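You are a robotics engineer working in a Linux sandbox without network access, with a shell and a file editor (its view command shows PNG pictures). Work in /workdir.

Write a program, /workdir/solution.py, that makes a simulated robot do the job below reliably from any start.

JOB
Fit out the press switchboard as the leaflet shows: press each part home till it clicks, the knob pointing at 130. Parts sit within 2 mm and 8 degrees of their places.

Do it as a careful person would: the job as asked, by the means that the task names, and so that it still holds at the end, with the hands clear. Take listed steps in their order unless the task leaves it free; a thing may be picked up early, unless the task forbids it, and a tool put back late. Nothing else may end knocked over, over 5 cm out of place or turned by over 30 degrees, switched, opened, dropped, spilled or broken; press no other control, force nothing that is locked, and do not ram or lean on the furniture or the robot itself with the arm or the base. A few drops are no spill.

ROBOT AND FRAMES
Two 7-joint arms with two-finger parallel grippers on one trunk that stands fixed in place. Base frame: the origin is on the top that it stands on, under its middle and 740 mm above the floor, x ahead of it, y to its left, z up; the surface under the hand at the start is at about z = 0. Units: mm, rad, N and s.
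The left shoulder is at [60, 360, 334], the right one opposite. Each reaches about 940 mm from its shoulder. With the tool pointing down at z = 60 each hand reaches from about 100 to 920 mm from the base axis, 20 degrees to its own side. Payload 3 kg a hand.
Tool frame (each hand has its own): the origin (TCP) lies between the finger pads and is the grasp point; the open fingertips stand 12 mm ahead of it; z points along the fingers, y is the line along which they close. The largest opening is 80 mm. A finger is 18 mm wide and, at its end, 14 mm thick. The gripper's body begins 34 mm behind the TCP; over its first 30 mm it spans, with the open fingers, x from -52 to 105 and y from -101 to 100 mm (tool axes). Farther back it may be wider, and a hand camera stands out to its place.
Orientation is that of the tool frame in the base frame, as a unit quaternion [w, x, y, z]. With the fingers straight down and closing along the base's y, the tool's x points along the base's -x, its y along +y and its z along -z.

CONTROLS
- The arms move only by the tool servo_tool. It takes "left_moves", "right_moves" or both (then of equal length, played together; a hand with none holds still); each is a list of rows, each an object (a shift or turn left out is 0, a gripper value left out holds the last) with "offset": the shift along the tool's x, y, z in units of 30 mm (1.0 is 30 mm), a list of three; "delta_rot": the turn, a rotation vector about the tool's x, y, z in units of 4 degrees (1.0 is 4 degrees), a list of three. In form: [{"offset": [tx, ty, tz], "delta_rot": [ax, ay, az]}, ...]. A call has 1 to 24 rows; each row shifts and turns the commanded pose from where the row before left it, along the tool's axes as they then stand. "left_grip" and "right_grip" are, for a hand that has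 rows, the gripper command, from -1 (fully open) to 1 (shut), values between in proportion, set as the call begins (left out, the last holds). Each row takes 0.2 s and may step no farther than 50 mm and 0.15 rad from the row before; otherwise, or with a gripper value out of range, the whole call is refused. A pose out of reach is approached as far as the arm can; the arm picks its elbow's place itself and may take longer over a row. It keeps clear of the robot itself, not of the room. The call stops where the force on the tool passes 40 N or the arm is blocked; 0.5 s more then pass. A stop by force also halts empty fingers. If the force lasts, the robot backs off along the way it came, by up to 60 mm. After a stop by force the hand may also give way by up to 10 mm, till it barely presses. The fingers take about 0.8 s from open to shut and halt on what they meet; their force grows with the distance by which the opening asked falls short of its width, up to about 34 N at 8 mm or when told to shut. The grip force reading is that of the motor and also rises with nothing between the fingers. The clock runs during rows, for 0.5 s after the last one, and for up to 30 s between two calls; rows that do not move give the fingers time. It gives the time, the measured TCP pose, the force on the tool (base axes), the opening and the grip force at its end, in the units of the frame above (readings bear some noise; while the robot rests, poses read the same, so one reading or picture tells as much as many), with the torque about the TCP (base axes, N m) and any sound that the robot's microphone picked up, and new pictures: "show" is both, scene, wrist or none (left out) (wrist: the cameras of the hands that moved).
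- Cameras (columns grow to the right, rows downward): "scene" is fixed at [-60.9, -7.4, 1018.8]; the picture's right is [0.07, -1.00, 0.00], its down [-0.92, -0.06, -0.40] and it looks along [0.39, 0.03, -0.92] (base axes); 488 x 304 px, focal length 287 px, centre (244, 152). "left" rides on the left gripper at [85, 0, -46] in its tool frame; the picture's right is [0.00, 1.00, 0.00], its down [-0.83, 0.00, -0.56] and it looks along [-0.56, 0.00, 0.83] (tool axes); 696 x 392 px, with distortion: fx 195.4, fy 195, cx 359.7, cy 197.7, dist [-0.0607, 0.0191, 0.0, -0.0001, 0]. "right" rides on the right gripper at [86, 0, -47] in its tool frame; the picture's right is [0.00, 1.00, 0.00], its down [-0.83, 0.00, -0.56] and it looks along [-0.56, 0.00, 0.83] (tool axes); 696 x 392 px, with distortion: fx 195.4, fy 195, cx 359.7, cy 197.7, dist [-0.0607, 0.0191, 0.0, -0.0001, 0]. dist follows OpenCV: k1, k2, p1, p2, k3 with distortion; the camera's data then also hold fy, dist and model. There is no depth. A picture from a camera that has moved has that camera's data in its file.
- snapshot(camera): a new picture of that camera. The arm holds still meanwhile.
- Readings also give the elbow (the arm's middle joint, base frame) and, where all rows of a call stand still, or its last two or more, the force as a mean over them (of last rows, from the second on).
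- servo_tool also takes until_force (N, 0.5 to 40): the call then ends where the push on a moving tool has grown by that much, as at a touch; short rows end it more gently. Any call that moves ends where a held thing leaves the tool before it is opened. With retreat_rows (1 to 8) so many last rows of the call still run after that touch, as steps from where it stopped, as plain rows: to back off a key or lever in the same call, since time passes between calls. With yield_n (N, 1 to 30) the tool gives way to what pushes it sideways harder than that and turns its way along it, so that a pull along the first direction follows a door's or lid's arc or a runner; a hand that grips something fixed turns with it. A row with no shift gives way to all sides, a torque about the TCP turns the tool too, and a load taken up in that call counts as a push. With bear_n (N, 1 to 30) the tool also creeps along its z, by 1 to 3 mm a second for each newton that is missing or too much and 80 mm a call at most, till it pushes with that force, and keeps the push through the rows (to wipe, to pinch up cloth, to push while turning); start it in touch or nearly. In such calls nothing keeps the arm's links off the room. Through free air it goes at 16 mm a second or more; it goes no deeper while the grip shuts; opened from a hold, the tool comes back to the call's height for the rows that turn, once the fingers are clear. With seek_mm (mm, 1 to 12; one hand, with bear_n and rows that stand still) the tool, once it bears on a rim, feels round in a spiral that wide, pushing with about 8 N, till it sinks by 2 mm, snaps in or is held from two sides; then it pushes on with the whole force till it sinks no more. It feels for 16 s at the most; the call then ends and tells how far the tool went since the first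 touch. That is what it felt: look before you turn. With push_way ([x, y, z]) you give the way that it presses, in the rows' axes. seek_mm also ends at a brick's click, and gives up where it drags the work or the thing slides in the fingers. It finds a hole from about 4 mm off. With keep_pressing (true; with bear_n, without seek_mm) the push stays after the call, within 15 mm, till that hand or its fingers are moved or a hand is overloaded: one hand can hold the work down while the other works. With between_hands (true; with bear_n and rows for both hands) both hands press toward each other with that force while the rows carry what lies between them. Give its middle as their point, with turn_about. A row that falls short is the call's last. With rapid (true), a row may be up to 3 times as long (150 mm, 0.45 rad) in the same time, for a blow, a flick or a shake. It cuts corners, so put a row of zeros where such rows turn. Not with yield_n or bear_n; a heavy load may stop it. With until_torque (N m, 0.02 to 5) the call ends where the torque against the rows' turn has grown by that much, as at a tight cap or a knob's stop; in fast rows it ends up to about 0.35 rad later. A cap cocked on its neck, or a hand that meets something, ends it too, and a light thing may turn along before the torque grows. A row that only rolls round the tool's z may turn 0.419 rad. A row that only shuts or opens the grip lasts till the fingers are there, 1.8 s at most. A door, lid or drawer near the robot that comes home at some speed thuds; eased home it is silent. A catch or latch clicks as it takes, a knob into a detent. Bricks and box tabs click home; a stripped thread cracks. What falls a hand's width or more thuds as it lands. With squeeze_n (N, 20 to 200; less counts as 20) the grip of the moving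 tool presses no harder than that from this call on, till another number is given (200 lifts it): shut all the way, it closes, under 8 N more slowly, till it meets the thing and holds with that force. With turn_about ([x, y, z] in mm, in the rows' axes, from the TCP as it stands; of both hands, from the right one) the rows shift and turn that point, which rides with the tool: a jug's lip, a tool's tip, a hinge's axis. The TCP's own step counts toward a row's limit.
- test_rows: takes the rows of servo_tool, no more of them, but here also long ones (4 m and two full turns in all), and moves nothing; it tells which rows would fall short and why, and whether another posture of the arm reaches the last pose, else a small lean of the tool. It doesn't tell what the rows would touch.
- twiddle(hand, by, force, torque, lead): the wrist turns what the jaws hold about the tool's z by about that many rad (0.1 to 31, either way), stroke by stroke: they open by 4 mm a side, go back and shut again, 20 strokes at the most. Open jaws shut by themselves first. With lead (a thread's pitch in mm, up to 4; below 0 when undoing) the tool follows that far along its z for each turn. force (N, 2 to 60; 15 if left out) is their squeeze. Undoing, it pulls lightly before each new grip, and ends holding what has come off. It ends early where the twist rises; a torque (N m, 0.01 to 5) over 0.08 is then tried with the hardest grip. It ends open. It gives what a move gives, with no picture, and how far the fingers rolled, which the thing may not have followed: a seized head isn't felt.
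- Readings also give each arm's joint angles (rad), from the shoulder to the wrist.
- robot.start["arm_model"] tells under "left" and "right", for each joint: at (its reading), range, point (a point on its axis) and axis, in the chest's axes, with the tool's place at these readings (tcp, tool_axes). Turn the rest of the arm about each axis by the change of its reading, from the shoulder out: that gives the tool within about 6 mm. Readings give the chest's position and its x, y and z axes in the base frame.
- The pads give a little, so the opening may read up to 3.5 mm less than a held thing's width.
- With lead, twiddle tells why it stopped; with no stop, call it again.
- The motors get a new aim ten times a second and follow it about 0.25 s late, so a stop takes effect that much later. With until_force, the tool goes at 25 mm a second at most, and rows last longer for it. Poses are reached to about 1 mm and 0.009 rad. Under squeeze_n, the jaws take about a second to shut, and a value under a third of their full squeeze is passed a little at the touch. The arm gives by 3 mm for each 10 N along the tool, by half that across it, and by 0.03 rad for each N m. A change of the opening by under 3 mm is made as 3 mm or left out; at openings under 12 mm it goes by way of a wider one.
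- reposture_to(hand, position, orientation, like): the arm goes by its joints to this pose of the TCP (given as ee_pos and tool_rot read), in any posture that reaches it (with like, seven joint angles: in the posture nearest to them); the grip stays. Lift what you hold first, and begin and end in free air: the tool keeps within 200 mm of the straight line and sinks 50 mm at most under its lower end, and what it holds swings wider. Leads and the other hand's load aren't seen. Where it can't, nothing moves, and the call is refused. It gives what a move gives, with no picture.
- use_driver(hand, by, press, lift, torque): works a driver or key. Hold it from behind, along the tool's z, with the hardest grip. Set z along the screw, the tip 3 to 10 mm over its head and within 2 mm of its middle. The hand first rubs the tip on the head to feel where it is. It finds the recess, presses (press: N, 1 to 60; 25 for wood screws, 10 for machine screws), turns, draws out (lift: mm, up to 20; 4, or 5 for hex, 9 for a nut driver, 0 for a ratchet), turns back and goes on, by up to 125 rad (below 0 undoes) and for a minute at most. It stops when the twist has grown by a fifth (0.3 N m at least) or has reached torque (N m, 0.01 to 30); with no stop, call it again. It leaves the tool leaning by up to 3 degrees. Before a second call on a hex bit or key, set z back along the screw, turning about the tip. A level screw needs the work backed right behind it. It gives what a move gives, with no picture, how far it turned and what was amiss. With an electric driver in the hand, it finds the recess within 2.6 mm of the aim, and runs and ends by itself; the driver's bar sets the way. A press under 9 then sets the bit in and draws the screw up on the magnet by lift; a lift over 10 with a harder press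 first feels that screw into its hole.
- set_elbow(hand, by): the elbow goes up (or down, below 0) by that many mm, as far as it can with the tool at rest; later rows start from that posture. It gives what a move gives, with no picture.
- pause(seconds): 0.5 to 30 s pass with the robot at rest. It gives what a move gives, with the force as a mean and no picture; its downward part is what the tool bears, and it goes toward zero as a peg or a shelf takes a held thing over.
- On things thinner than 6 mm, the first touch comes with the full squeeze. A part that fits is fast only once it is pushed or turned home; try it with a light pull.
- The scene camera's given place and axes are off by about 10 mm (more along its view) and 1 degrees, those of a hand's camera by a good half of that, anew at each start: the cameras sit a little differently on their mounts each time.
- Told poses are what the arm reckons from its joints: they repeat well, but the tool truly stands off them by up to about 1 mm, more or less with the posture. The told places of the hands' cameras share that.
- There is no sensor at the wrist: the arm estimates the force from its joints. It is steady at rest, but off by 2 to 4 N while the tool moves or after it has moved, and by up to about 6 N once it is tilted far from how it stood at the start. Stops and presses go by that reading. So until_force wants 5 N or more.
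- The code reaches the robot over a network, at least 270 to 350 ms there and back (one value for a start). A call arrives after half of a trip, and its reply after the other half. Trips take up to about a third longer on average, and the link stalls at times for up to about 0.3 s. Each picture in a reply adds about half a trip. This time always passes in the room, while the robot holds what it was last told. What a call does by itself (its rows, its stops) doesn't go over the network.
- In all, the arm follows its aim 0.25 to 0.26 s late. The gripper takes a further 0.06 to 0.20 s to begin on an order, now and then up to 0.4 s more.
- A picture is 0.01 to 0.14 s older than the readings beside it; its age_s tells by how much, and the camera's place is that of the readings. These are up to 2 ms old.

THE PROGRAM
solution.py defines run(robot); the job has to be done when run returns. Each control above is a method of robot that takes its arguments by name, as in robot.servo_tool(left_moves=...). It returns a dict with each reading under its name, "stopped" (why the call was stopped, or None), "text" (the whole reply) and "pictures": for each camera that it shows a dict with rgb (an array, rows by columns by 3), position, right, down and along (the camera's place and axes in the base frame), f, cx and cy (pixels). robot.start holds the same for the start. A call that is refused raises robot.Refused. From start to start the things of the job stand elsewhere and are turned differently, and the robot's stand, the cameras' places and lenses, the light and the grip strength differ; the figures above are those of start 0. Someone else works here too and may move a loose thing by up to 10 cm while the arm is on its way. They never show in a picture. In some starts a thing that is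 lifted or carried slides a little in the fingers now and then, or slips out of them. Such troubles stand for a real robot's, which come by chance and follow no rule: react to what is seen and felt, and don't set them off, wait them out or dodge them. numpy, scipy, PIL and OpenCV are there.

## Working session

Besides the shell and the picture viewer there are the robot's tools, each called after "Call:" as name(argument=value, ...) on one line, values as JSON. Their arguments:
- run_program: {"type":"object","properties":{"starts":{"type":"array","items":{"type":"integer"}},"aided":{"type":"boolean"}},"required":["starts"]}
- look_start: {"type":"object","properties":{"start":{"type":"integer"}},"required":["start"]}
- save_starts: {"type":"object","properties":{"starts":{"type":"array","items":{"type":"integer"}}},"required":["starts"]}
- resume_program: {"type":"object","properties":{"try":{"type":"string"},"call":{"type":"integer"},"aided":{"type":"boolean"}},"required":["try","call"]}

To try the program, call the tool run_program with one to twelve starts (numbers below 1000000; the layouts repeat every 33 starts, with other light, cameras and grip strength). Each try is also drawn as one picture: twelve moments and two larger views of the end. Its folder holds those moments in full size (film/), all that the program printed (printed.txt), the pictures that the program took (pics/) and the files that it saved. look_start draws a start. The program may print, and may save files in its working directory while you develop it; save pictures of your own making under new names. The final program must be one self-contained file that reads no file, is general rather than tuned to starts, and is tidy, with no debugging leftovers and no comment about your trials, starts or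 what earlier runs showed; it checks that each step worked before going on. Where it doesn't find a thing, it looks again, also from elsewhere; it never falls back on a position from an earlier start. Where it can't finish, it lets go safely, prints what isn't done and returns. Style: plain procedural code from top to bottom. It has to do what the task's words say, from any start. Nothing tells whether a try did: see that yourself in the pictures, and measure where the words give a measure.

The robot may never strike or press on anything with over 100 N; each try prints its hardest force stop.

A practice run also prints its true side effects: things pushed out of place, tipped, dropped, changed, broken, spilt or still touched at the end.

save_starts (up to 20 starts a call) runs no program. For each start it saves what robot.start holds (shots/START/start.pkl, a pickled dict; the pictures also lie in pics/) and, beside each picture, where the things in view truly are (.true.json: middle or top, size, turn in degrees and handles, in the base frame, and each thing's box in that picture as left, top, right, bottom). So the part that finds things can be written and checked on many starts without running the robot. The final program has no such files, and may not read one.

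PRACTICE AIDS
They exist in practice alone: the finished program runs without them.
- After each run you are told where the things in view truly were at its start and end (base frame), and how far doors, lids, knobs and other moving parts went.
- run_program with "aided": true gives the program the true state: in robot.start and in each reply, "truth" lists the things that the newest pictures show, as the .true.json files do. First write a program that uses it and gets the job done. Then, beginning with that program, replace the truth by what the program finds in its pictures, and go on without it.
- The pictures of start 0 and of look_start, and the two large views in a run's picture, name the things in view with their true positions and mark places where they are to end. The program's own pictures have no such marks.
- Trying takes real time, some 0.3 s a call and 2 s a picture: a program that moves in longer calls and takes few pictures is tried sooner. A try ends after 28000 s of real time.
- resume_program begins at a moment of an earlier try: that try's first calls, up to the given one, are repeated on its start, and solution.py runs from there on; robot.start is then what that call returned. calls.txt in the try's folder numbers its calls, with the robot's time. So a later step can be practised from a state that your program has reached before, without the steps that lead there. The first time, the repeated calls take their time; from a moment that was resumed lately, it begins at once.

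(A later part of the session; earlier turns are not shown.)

Call:
run_program(starts=[5,6,21], aided=true)

```text
start 5: the program ran to its end; ended at 157 s after 92 calls; force stops 0; side effects: none; picture: runs/009_start5/film.png
truly, at the start (base frame, mm): fuse carrier middle [186.0, -100.0, 24.0], turned -79.0 degrees; fuse carrier middle [385.0, -33.0, 22.0], turned 56.0 degrees; heater relay middle [296.0, -246.0, 28.0], turned -48.0 degrees; press timer middle [193.0, -194.0, 34.0], turned 163.0 degrees; red pilot lamp middle [200.0, -625.0, 23.0], turned -57.0 degrees; green pilot lamp middle [255.0, -728.0, 23.0], turned -23.0 degrees; heat knob middle [163.0, -772.0, 17.0], turned -157.0 degrees; terminal cover middle [325.0, -680.0, 23.0], turned 148.0 degrees; blue work shorts middle [576.0, -81.0, 33.0], its own corners (two of the hem, then the upper outer ends) [[524.0, -72.0, 1.0], [529.0, -189.0, 1.0], [637.0, -203.0, 3.0], [664.0, -54.0, 3.0]], the middle of its top edge [592.0, -159.0, 1.0], 18% lying open
truly, at the end (base frame, mm): fuse carrier middle [186.0, -100.0, 24.0], turned -79.0 degrees; fuse carrier middle [385.0, -33.0, 22.0], turned 56.0 degrees; heater relay middle [296.0, -246.0, 28.0], turned -48.0 degrees; press timer middle [193.0, -194.0, 34.0], turned 164.0 degrees; red pilot lamp middle [200.0, -625.0, 23.0], turned -57.0 degrees; green pilot lamp middle [212.0, -776.0, 23.0], turned -41.0 degrees; heat knob middle [163.0, -772.0, 17.0], turned -157.0 degrees; terminal cover middle [325.0, -680.0, 23.0], turned 148.0 degrees; press switchboard middle [315.0, -420.0, 41.0], turned -90.0 degrees; electrical parts board middle [315.0, -420.0, 13.0], turned -90.0 degrees; blue work shorts middle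 [576.0, -81.0, 33.0], its own corners (two of the hem, then the upper outer ends) [[524.0, -72.0, 1.0], [529.0, -189.0, 1.0], [637.0, -203.0, 3.0], [664.0, -54.0, 3.0]], the middle of its top edge [592.0, -159.0, 1.0], 18% lying open
[47|1] fuse carrier [385. -33.  22.] right 5 [225. 135.]
[65|1] heater relay [ 296. -246.   28.] right 8 [135.  45. 315.]
[82|2] red pilot lamp [ 200. -625.   23.] right 8 [ 45. 225. 315.]
[93|2] green pilot lamp [ 255. -728.   23.] right 8 [270. 180.  90.]
[104|2] heat knob [ 163. -772.   17.] right 8 [ 90.   0. 180.]
[117|3] terminal cover [ 325. -680.   23.] right 8 [225. 135. 315.]
[128|3] refused left [0.83 0.89 0.36 1.26 0.32 0.92 0.28] [ 0.91  1.05  0.69  1.03 -0.74  1.12  1.76] it found no way there; nothing moved
[128|3] no view left calib [ 205. -420.  220.]
[134|3] no view left calib [ 315. -540.  230.]
[145|3] fuse carrier [ 186. -100.   24.] left 8 [315.  45. 135.]
[156|4] press timer [ 193. -194.   34.] left 8 [135.  45. 315.]

start 6: the program ran to its end; ended at 177 s after 98 calls; force stops 0; side effects: none; picture: runs/009_start6/film.png
truly, at the start (base frame, mm): fuse carrier middle [206.0, 244.0, 12.0], turned 0.0 degrees; fuse carrier middle [260.0, 384.0, 24.0], turned -63.0 degrees; heater relay middle [411.0, 477.0, 22.0], turned 90.0 degrees; press timer middle [372.0, 298.0, 34.0], turned 99.0 degrees; red pilot lamp middle [272.0, -92.0, 23.0], turned 129.0 degrees; green pilot lamp middle [239.0, -213.0, 23.0], turned 71.0 degrees; heat knob middle [242.0, -320.0, 16.0], turned 176.0 degrees; terminal cover middle [404.0, -111.0, 23.0], turned -122.0 degrees; switchboard leaflet middle [623.0, -151.0, 133.0], turned -90.0 degrees; blue work shorts middle [626.0, 420.0, 33.0], its own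 corners (two of the hem, then the upper outer ends) [[573.0, 428.0, 1.0], [578.0, 311.0, 1.0], [687.0, 297.0, 3.0], [714.0, 446.0, 3.0]], the middle of its top edge [642.0, 342.0, 1.0], 18% lying open; press switchboard middle [365.0, 80.0, 41.0], turned -90.0 degrees; electrical parts board middle [365.0, 80.0, 13.0], turned -90.0 degrees
truly, at the end (base frame, mm): fuse carrier middle [206.0, 244.0, 12.0], turned 0.0 degrees; heater relay middle [411.0, 477.0, 22.0], turned 90.0 degrees; red pilot lamp middle [272.0, -92.0, 23.0], turned 129.0 degrees; green pilot lamp middle [239.0, -213.0, 23.0], turned 71.0 degrees; heat knob middle [242.0, -320.0, 16.0], turned 176.0 degrees; terminal cover middle [404.0, -111.0, 23.0], turned -122.0 degrees; press switchboard middle [365.0, 80.0, 41.0], turned -90.0 degrees; electrical parts board middle [365.0, 80.0, 13.0], turned -90.0 degrees; switchboard leaflet middle [623.0, -151.0, 133.0], turned -90.0 degrees
[36|1] red pilot lamp [272. -92.  23.] right 8 [315.  45. 180.]
[54|1] heat knob [ 242. -320.   16.] right 7 [315.  45. 135.]
[68|2] terminal cover [ 404. -111.   23.] right 8 [180. 270.   0.]
[108|2] fuse carrier [206. 244.  12.] left 7 [225.   0.  90.]
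[133|3] fuse carrier [260. 384.  24.] left 8 [ 45. 315. 135.]
[145|3] no path left [-0.59 -0.13  0.13  2.79  0.66  0.74 -2.94] [ 1.09  0.17 -1.14  2.71  2.52 -0.   -0.35]
[145|3] heater relay [411. 477.  22.] left 5 [180.  90.]
[162|4] press timer [372. 298.  34.] left 8 [  0. 135. 225.]
[176|4] green pilot lamp [ 239. -213.   23.] left 8 [135.  45. 315.]

start 21: the program ran to its end; ended at 144 s after 88 calls; force stops 0; side effects: none; picture: runs/009_start21/film.png
truly, at the start (base frame, mm): fuse carrier middle [244.0, -83.0, 24.0], turned -145.0 degrees; fuse carrier middle [471.0, -41.0, 24.0], turned -179.0 degrees; heater relay middle [208.0, -151.0, 23.0], turned 180.0 degrees; press timer middle [346.0, -27.0, 34.0], turned 121.0 degrees; red pilot lamp middle [230.0, -778.0, 15.0], turned 66.0 degrees; green pilot lamp middle [264.0, -578.0, 23.0], turned 11.0 degrees; heat knob middle [184.0, -717.0, 10.0], turned -84.0 degrees; terminal cover middle [335.0, -602.0, 23.0], turned -53.0 degrees; switchboard leaflet middle [620.0, -582.0, 133.0], turned -93.0 degrees; press switchboard middle [365.0, -370.0, 41.0], turned -90.0 degrees; electrical parts board middle [365.0, -370.0, 13.0], turned -90.0 degrees; blue work shorts middle [626.0, -30.0, 33.0], its own corners (two of the hem, then the upper outer ends) [[574.0, -22.0, 1.0], [579.0, -139.0, 1.0], [687.0, -153.0, 3.0], [714.0, -4.0, 3.0]], the middle of its top edge [642.0, -108.0, 1.0], 18% lying open
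truly, at the end (base frame, mm): fuse carrier middle [244.0, -83.0, 24.0], turned -145.0 degrees; fuse carrier middle [471.0, -41.0, 24.0], turned -179.0 degrees; heater relay middle [208.0, -151.0, 23.0], turned 180.0 degrees; press timer middle [346.0, -27.0, 34.0], turned 121.0 degrees; red pilot lamp middle [230.0, -778.0, 15.0], turned 66.0 degrees; green pilot lamp middle [264.0, -578.0, 23.0], turned 11.0 degrees; heat knob middle [184.0, -717.0, 10.0], turned -84.0 degrees; terminal cover middle [335.0, -602.0, 23.0], turned -53.0 degrees; press switchboard middle [365.0, -370.0, 41.0], turned -90.0 degrees; electrical parts board middle [365.0, -370.0, 13.0], turned -90.0 degrees
[29|1] fuse carrier [471. -41.  24.] right 0 []
[42|1] press timer [346. -27.  34.] right 8 [180.  45. 270.]
[58|2] red pilot lamp [ 230. -778.   15.] right 8 [135. 315. 225.]
[65|2] swing differs right [-0.54  0.01  0.11  2.52 -0.41  0.89  0.19] [-0.195, 0.009, -0.243, 2.52, -0.414, 0.895, 0.182] None
[72|2] green pilot lamp [ 264. -578.   23.] right 8 [225. 315.  45.]
[86|2] heat knob [ 184. -717.   10.] right 8 [  0.  90. 270.]
[100|3] terminal cover [ 335. -602.   23.] right 8 [315.  45. 180.]
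[112|3] refused left [ 1.07  0.68  0.16  1.54 -0.53  0.75 -0.35] [ 1.19  0.79  0.02  1.32 -0.09  0.89  1.45] it found no way there; nothing moved
[120|3] no view left calib [ 365. -490.  230.]
[131|3] fuse carrier [244. -83.  24.] left 8 [315. 225.  45.]
[143|4] heater relay [ 208. -151.   23.] left 8 [ 45. 315. 225.]
```

```bash
cd /workdir; for d in $(ls -d runs/* | tail -3); do echo $d; grep -v 'middle\|^\S* \(fuse\|heat\|press\|red\|green\|term\)' $d/printed.txt | cut -c1-250| head -20; done
```

```text
runs/009_start21
[65|2] swing differs right [-0.54  0.01  0.11  2.52 -0.41  0.89  0.19] [-0.195, 0.009, -0.243, 2.52, -0.414, 0.895, 0.182] None
[112|3] refused left [ 1.07  0.68  0.16  1.54 -0.53  0.75 -0.35] [ 1.19  0.79  0.02  1.32 -0.09  0.89  1.45] it found no way there; nothing moved
[120|3] no view left calib [ 365. -490.  230.]
runs/009_start5
[128|3] refused left [0.83 0.89 0.36 1.26 0.32 0.92 0.28] [ 0.91  1.05  0.69  1.03 -0.74  1.12  1.76] it found no way there; nothing moved
[128|3] no view left calib [ 205. -420.  220.]
[134|3] no view left calib [ 315. -540.  230.]
runs/009_start6
[145|3] no path left [-0.59 -0.13  0.13  2.79  0.66  0.74 -2.94] [ 1.09  0.17 -1.14  2.71  2.52 -0.   -0.35]
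```

```bash
cd /workdir && ls -la . dev runs && cat dev/p1_geom.py dev/p2_models.py
```

```text
.:
total 64
drwxr-xr-x  8 agent agent  4096 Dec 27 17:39 .
drwxr-xr-x 22 root  root   4096 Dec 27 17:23 ..
drwxr-xr-x  2 agent agent  4096 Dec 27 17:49 dev
drwxr-xr-x  2 agent agent  4096 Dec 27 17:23 pics
drwxr-xr-x 11 agent agent  4096 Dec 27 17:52 runs
drwxr-xr-x 35 agent agent  4096 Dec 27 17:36 shots
-rw-r--r--  1 agent agent 27448 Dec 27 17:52 solution.py
drwxr-xr-x  3 agent agent  4096 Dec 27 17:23 start0
drwxr-xr-x  2 agent agent  4096 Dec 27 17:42 tmp

dev:
total 64
drwxr-xr-x 2 agent agent  4096 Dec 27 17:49 .
drwxr-xr-x 8 agent agent  4096 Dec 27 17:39 ..
-rw-r--r-- 1 agent agent  1118 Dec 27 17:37 base0.py
-rw-r--r-- 1 agent agent  2846 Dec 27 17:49 collect.py
-rw-r--r-- 1 agent agent   166 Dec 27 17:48 devtools.py
-rw-r--r-- 1 agent agent  3796 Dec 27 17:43 g0.py
-rw-r--r-- 1 agent agent   771 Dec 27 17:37 mont.py
-rw-r--r-- 1 agent agent  3214 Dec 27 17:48 p1_geom.py
-rw-r--r-- 1 agent agent  6260 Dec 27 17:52 p2_models.py
-rw-r--r-- 1 agent agent 14962 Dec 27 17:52 p3_arm.py
-rw-r--r-- 1 agent agent  4848 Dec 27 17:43 x0.py

runs:
total 44
drwxr-xr-x 11 agent agent 4096 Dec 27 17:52 .
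drwxr-xr-x  8 agent agent 4096 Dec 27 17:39 ..
drwxr-xr-x  3 agent agent 4096 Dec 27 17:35 002_start1
drwxr-xr-x  4 agent agent 4096 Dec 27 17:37 004_start0
drwxr-xr-x  4 agent agent 4096 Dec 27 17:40 005_start0
drwxr-xr-x  4 agent agent 4096 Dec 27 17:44 006_start0
drwxr-xr-x  4 agent agent 4096 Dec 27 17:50 007_start10
drwxr-xr-x  4 agent agent 4096 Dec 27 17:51 008_start23
drwxr-xr-x  4 agent agent 4096 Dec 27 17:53 009_start21
drwxr-xr-x  4 agent agent 4096 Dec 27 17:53 009_start5
drwxr-xr-x  4 agent agent 4096 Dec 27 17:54 009_start6
"""Fit out the press switchboard: two fuse carriers, relay, timer, two lamps, knob and cover.

The hand cameras are calibrated on the switchboard. Then, in the leaflet's order, each part is located by
fitting its shape to pictures, taken in a grip that lets it be turned upright, measured again in the hand,
felt into its socket, pressed home and checked. A part that no grip can bring there is first laid down anew.
Lengths are in mm, angles in rad, poses are 4 x 4 matrices.
"""
import itertools

import cv2
import numpy as np
from scipy.spatial import ConvexHull
from scipy.spatial.transform import Rotation

HANDS = ("left", "right")
UP = np.array([0.0, 0.0, 1.0])


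# ---------------------------------------------------------------- poses

def unit(v):
    v = np.asarray(v, float)
    return v / np.maximum(np.linalg.norm(v, axis=-1, keepdims=True), 1e-12)


def turn(vector):
    return Rotation.from_rotvec(vector).as_matrix()


def turn_vector(rot):
    return Rotation.from_matrix(rot).as_rotvec()


def about(axis, angle):
    """Turns about x (0), y (1) or z (2), for one angle or an array of them."""
    c, s = np.cos(angle), np.sin(angle)
    i, j = (axis + 1) % 3, (axis + 2) % 3
    rot = np.zeros(np.shape(angle) + (3, 3))
    rot[..., axis, axis] = 1
    rot[..., i, i], rot[..., i, j], rot[..., j, i], rot[..., j, j] = c, -s, s, c
    return rot


def pose(position=(0, 0, 0), rot=None):
    out = np.eye(4)
    out[:3, 3] = position
    if rot is not None:
        out[:3, :3] = rot
    return out


def inverse(a):
    return pose(-a[:3, :3].T @ a[:3, 3], a[:3, :3].T)


def carry(a, points):
    return np.asarray(points, float) @ a[:3, :3].T + a[:3, 3]


def shifted(a, by):
    return pose(a[:3, 3] + by, a[:3, :3])


def gap(a, b):
    """Distance and angle between two poses."""
    return np.linalg.norm(a[:3, 3] - b[:3, 3]), np.linalg.norm(turn_vector(a[:3, :3].T @ b[:3, :3]))


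def lattice(*axes):
    return np.array(list(itertools.product(*axes)), float)


def block(low, high, frame=None):
    """A box-shaped obstacle: its pose and half sizes."""
    low, high = np.array(low, float), np.array(high, float)
    middle = pose((low + high) / 2)
    return (middle if frame is None else frame @ middle), (high - low) / 2


def clearance(points, blocks, radii=0.0, far=60.0):
    """For point sets (..., n, 3), the least distance of each set from the blocks, up to far."""
    flat = points.reshape(-1, 3).astype(np.float32)
    reach = far + np.max(radii)
    least = np.full(len(flat), reach, np.float32)
    low, high = flat.min(0) - reach, flat.max(0) + reach
    for frame, half in blocks:
        span = np.abs(frame[:3, :3]) @ half
        if np.any(frame[:3, 3] - span > high) or np.any(frame[:3, 3] + span < low):
            continue
        local = frame[:3, :3].T.astype(np.float32) @ flat.T
        local -= (frame[:3, 3] @ frame[:3, :3]).astype(np.float32)[:, None]
        over = np.abs(local) - half.astype(np.float32)[:, None]
        inside = np.minimum(over.max(0), 0)
        np.maximum(over, 0, out=over)
        np.minimum(least, np.sqrt((over * over).sum(0)) + inside, out=least)
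    return np.minimum((least.reshape(points.shape[:-1]) - radii).min(-1), far)


# ---------------------------------------------------------------- shapes

def solid(points, colour):
    """A convex solid of one colour."""
    hull = ConvexHull(points)
    points = np.asarray(points, float)[hull.vertices]
    middle = (points.min(0) + points.max(0)) / 2
    return {"points": points, "planes": np.unique(hull.equations.round(5), axis=0), "colour": colour,
            "middle": middle, "radius": np.linalg.norm(points - middle, axis=1).max()}


def box(x, y, z0, z1, colour, at=(0, 0), edge=0.0):
    """A box of x by y between two heights, its edges rounded by edge."""
    core = lattice((edge - x / 2, x / 2 - edge), (edge - y / 2, y / 2 - edge), (z0 + edge, z1 - edge))
    bulge = unit([way for way in lattice(*[(-1, 0, 1)] * 3) if way.any()]) * edge * 1.03
    return solid((core[:, None] + bulge).reshape(-1, 3) + [*at, 0], colour)


def prism(outline, z0, z1, colour, at=(0, 0)):
    return solid([[x + at[0], y + at[1], z] for x, y in outline for z in (z0, z1)], colour)


def lathe(profile, colour, at=(0, 0), sides=24):
    """A round solid from (diameter, height) pairs."""
    angles = np.arange(sides) * 2 * np.pi / sides
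    grow = 2 / (1 + np.cos(np.pi / sides))
    return solid([[at[0] + grow * d / 2 * np.cos(a), at[1] + grow * d / 2 * np.sin(a), z]
                  for d, z in profile for a in angles], colour)


def bevelled(x, y, cut=3.5):
    return [(sx * (x / 2 - a), sy * (y / 2 - cut + a)) for sx in (-1, 1) for sy in (-1, 1) for a in (0, cut)]


def pins(places):
    return [lathe([(3.6, 0), (3.6, -9.5), (2.0, -11)], "brass", at, 8) for at in places]


def lamp(colour):
    return [lathe([(22, 0), (22, 14), (19.6, 16.8), (14, 18)], colour), lathe([(12, 0), (12, -10), (10, -11)], "brass")]


# Each part in its own frame: the origin on the face that it sits on, the axes those of the switchboard.
RELAY_PINS, TIMER_PINS = [(10, 8), (10, -8), (-10, 0)], [(12, 13), (12, -13), (-12, 6), (-12, -6)]
SHAPES = {
    "fuse": [box(60, 24, 0, 7, "white", edge=1.5), box(42, 14, 5, 26, "white", edge=2.5)]
    + [box(9.5, 2.2, -11, 0, "brass", (x, 0), 0.5) for x in (-19, 19)],
    "relay": [box(36, 30, 0, 42, "orange", edge=2), prism([(11, 0), (-8, 9), (-8, -9)], 41.5, 42.2, "white"),
              box(0.7, 24, 15, 25, "label", (-17.9, 0))] + pins(RELAY_PINS),
    "timer": [box(44, 44, 0, 56, "blue", edge=2), lathe([(36, 55.5), (36, 56.2)], "white"),
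              prism([(16, 0), (0, 3), (0, -3)], 56, 56.4, "red"), box(0.7, 36, 20, 30, "label", (-21.9, 0))]
    + pins(TIMER_PINS),
    "red lamp": lamp("red"),
    "green lamp": lamp("green"),
    "knob": [lathe([(32, 0), (32, 14), (30, 19.5)], "black"), box(13, 3, 19, 20, "white", (8, 0))],
    "cover": [box(29, 59, 0, 22, "yellow")]}

# The switchboard's frame lies on the table under its middle. The seats stand in the leaflet's order.
SEATS = [("fuse", (40, 62, 66)), ("fuse", (40, 112, 66)), ("relay", (45, -10, 66)), ("timer", (45, -92, 66)),
         ("red lamp", (-48, 112, 65)), ("green lamp", (-48, 62, 65)), ("knob", (-52, -10, 54)),
         ("cover", (-52, -92, 52))]
MAT_TOP, STAND_TOP, PANEL_TOP, SOCKET_TOP = 12.0, 26.0, 52.0, 66.0
STANDS = [(36, 30, (60, 300)), (44, 44, (60, 210)), (64, 26, (-55, 205)), (64, 26, (-55, 270)),
          (24, 24, (-65, -200)), (24, 24, (-65, -260))]
SLOTS = [(40 + x, y) for y in (62, 112) for x in (-19, 19)]
HOLES = [(45 + x, y - 10) for x, y in RELAY_PINS] + [(45 + x, y - 92) for x, y in TIMER_PINS]
PANEL = box(190, 280, MAT_TOP - 3, PANEL_TOP, "panel", edge=3)
FITTINGS = ([prism(bevelled(68, 28), PANEL_TOP, SOCKET_TOP, "white", (40, y)) for y in (62, 112)]
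            + [prism(bevelled(42, 36), PANEL_TOP, SOCKET_TOP, "brown", (45, -10)),
               prism(bevelled(50, 50), PANEL_TOP, SOCKET_TOP, "brown", (45, -92)),
               box(20, 50, PANEL_TOP, 66, "white", (-52, -92), 1),
               lathe([(6, PANEL_TOP), (6, 69)], "brass", (-52, -10))]
            + [lathe([(24, PANEL_TOP), (24, 65)], "panel", (-48, y)) for y in (62, 112)])
MARKS = ([box(10.5, 3, 65.5, 66.1, "hole", at) for at in SLOTS]
         + [lathe([(4.4, 65.5), (4.4, 66.1)], "hole", at, 10) for at in HOLES]
         + [lathe([(14, 64.5), (14, 65.1)], "hole", (-48, y)) for y in (62, 112)]
         + [lathe([(16, PANEL_TOP), (16, 54)], "brass", (-52, -10))]
         + [lathe([(8, 66), (8, 68)], "brass", (-52, y - 92), 12) for y in (-16, 0, 16)])
SWITCHBOARD = [PANEL] + FITTINGS + MARKS
UNDERLAY = [box(280, 760, 0, MAT_TOP, "mat")] + [box(x, y, MAT_TOP, STAND_TOP, "wood", at) for x, y, at in STANDS]


def bounds(shape, frame):
    return block(shape["points"].min(0), shape["points"].max(0), frame)


def part_blocks(kind, at):
    return [bounds(shape, at) for shape in SHAPES[kind] if np.ptp(shape["points"], axis=0).min() > 1.5]


def obstacles(job, without=None, hand=None):
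    """Blocks for the bench, the camera's post, the wall with its shelf and all that stands on the bench."""
    blocks = [block([-300, -1500, -60], [900, 1500, 0]), block([-110, -45, 0], [85, 45, 120]),
              block([-200, -25, 0], [10, 35, 1100])]
    if job["board"] is None:
        return blocks + [block([150, -1500, 0], [900, 1500, 130]), block([540, -1500, 0], [900, 1500, 270]),
                         block([670, -1500, 0], [900, 1500, 900]), block([360, -1500, 665], [900, 1500, 900])]
    board = job["board_for"].get(hand, job["board"])
    blocks += [block([355, -1500, 0], [500, 1500, 1200], board), block([50, -510, 665], [400, 510, 1000], board)]
    bracket = board @ pose([150, 0, 667], about(1, np.radians(35)))
    blocks += [block([0, y - 30, -10], [280, y + 30, 100], bracket) for y in (-378, 378)]
    blocks += [bounds(shape, board) for shape in UNDERLAY + [PANEL] + FITTINGS]
    leaflet = board @ pose([142, 0, 0], about(1, np.radians(27)))
    blocks += [block([0, -480, 0], [60, 60, 300], leaflet), block([-160, 485, 0], [190, 840, 42], board)]
    blocks += job["clutter"]
    for part in job["parts"]:
        if part is not without and part["pose"] is not None and not part["held"]:
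            blocks += part_blocks(part["kind"], part["pose"]) if part["exact"] else [
                block(part["pose"][:3, 3] - [32, 32, 30], part["pose"][:3, 3] + [32, 32, 35])]
    return blocks
```

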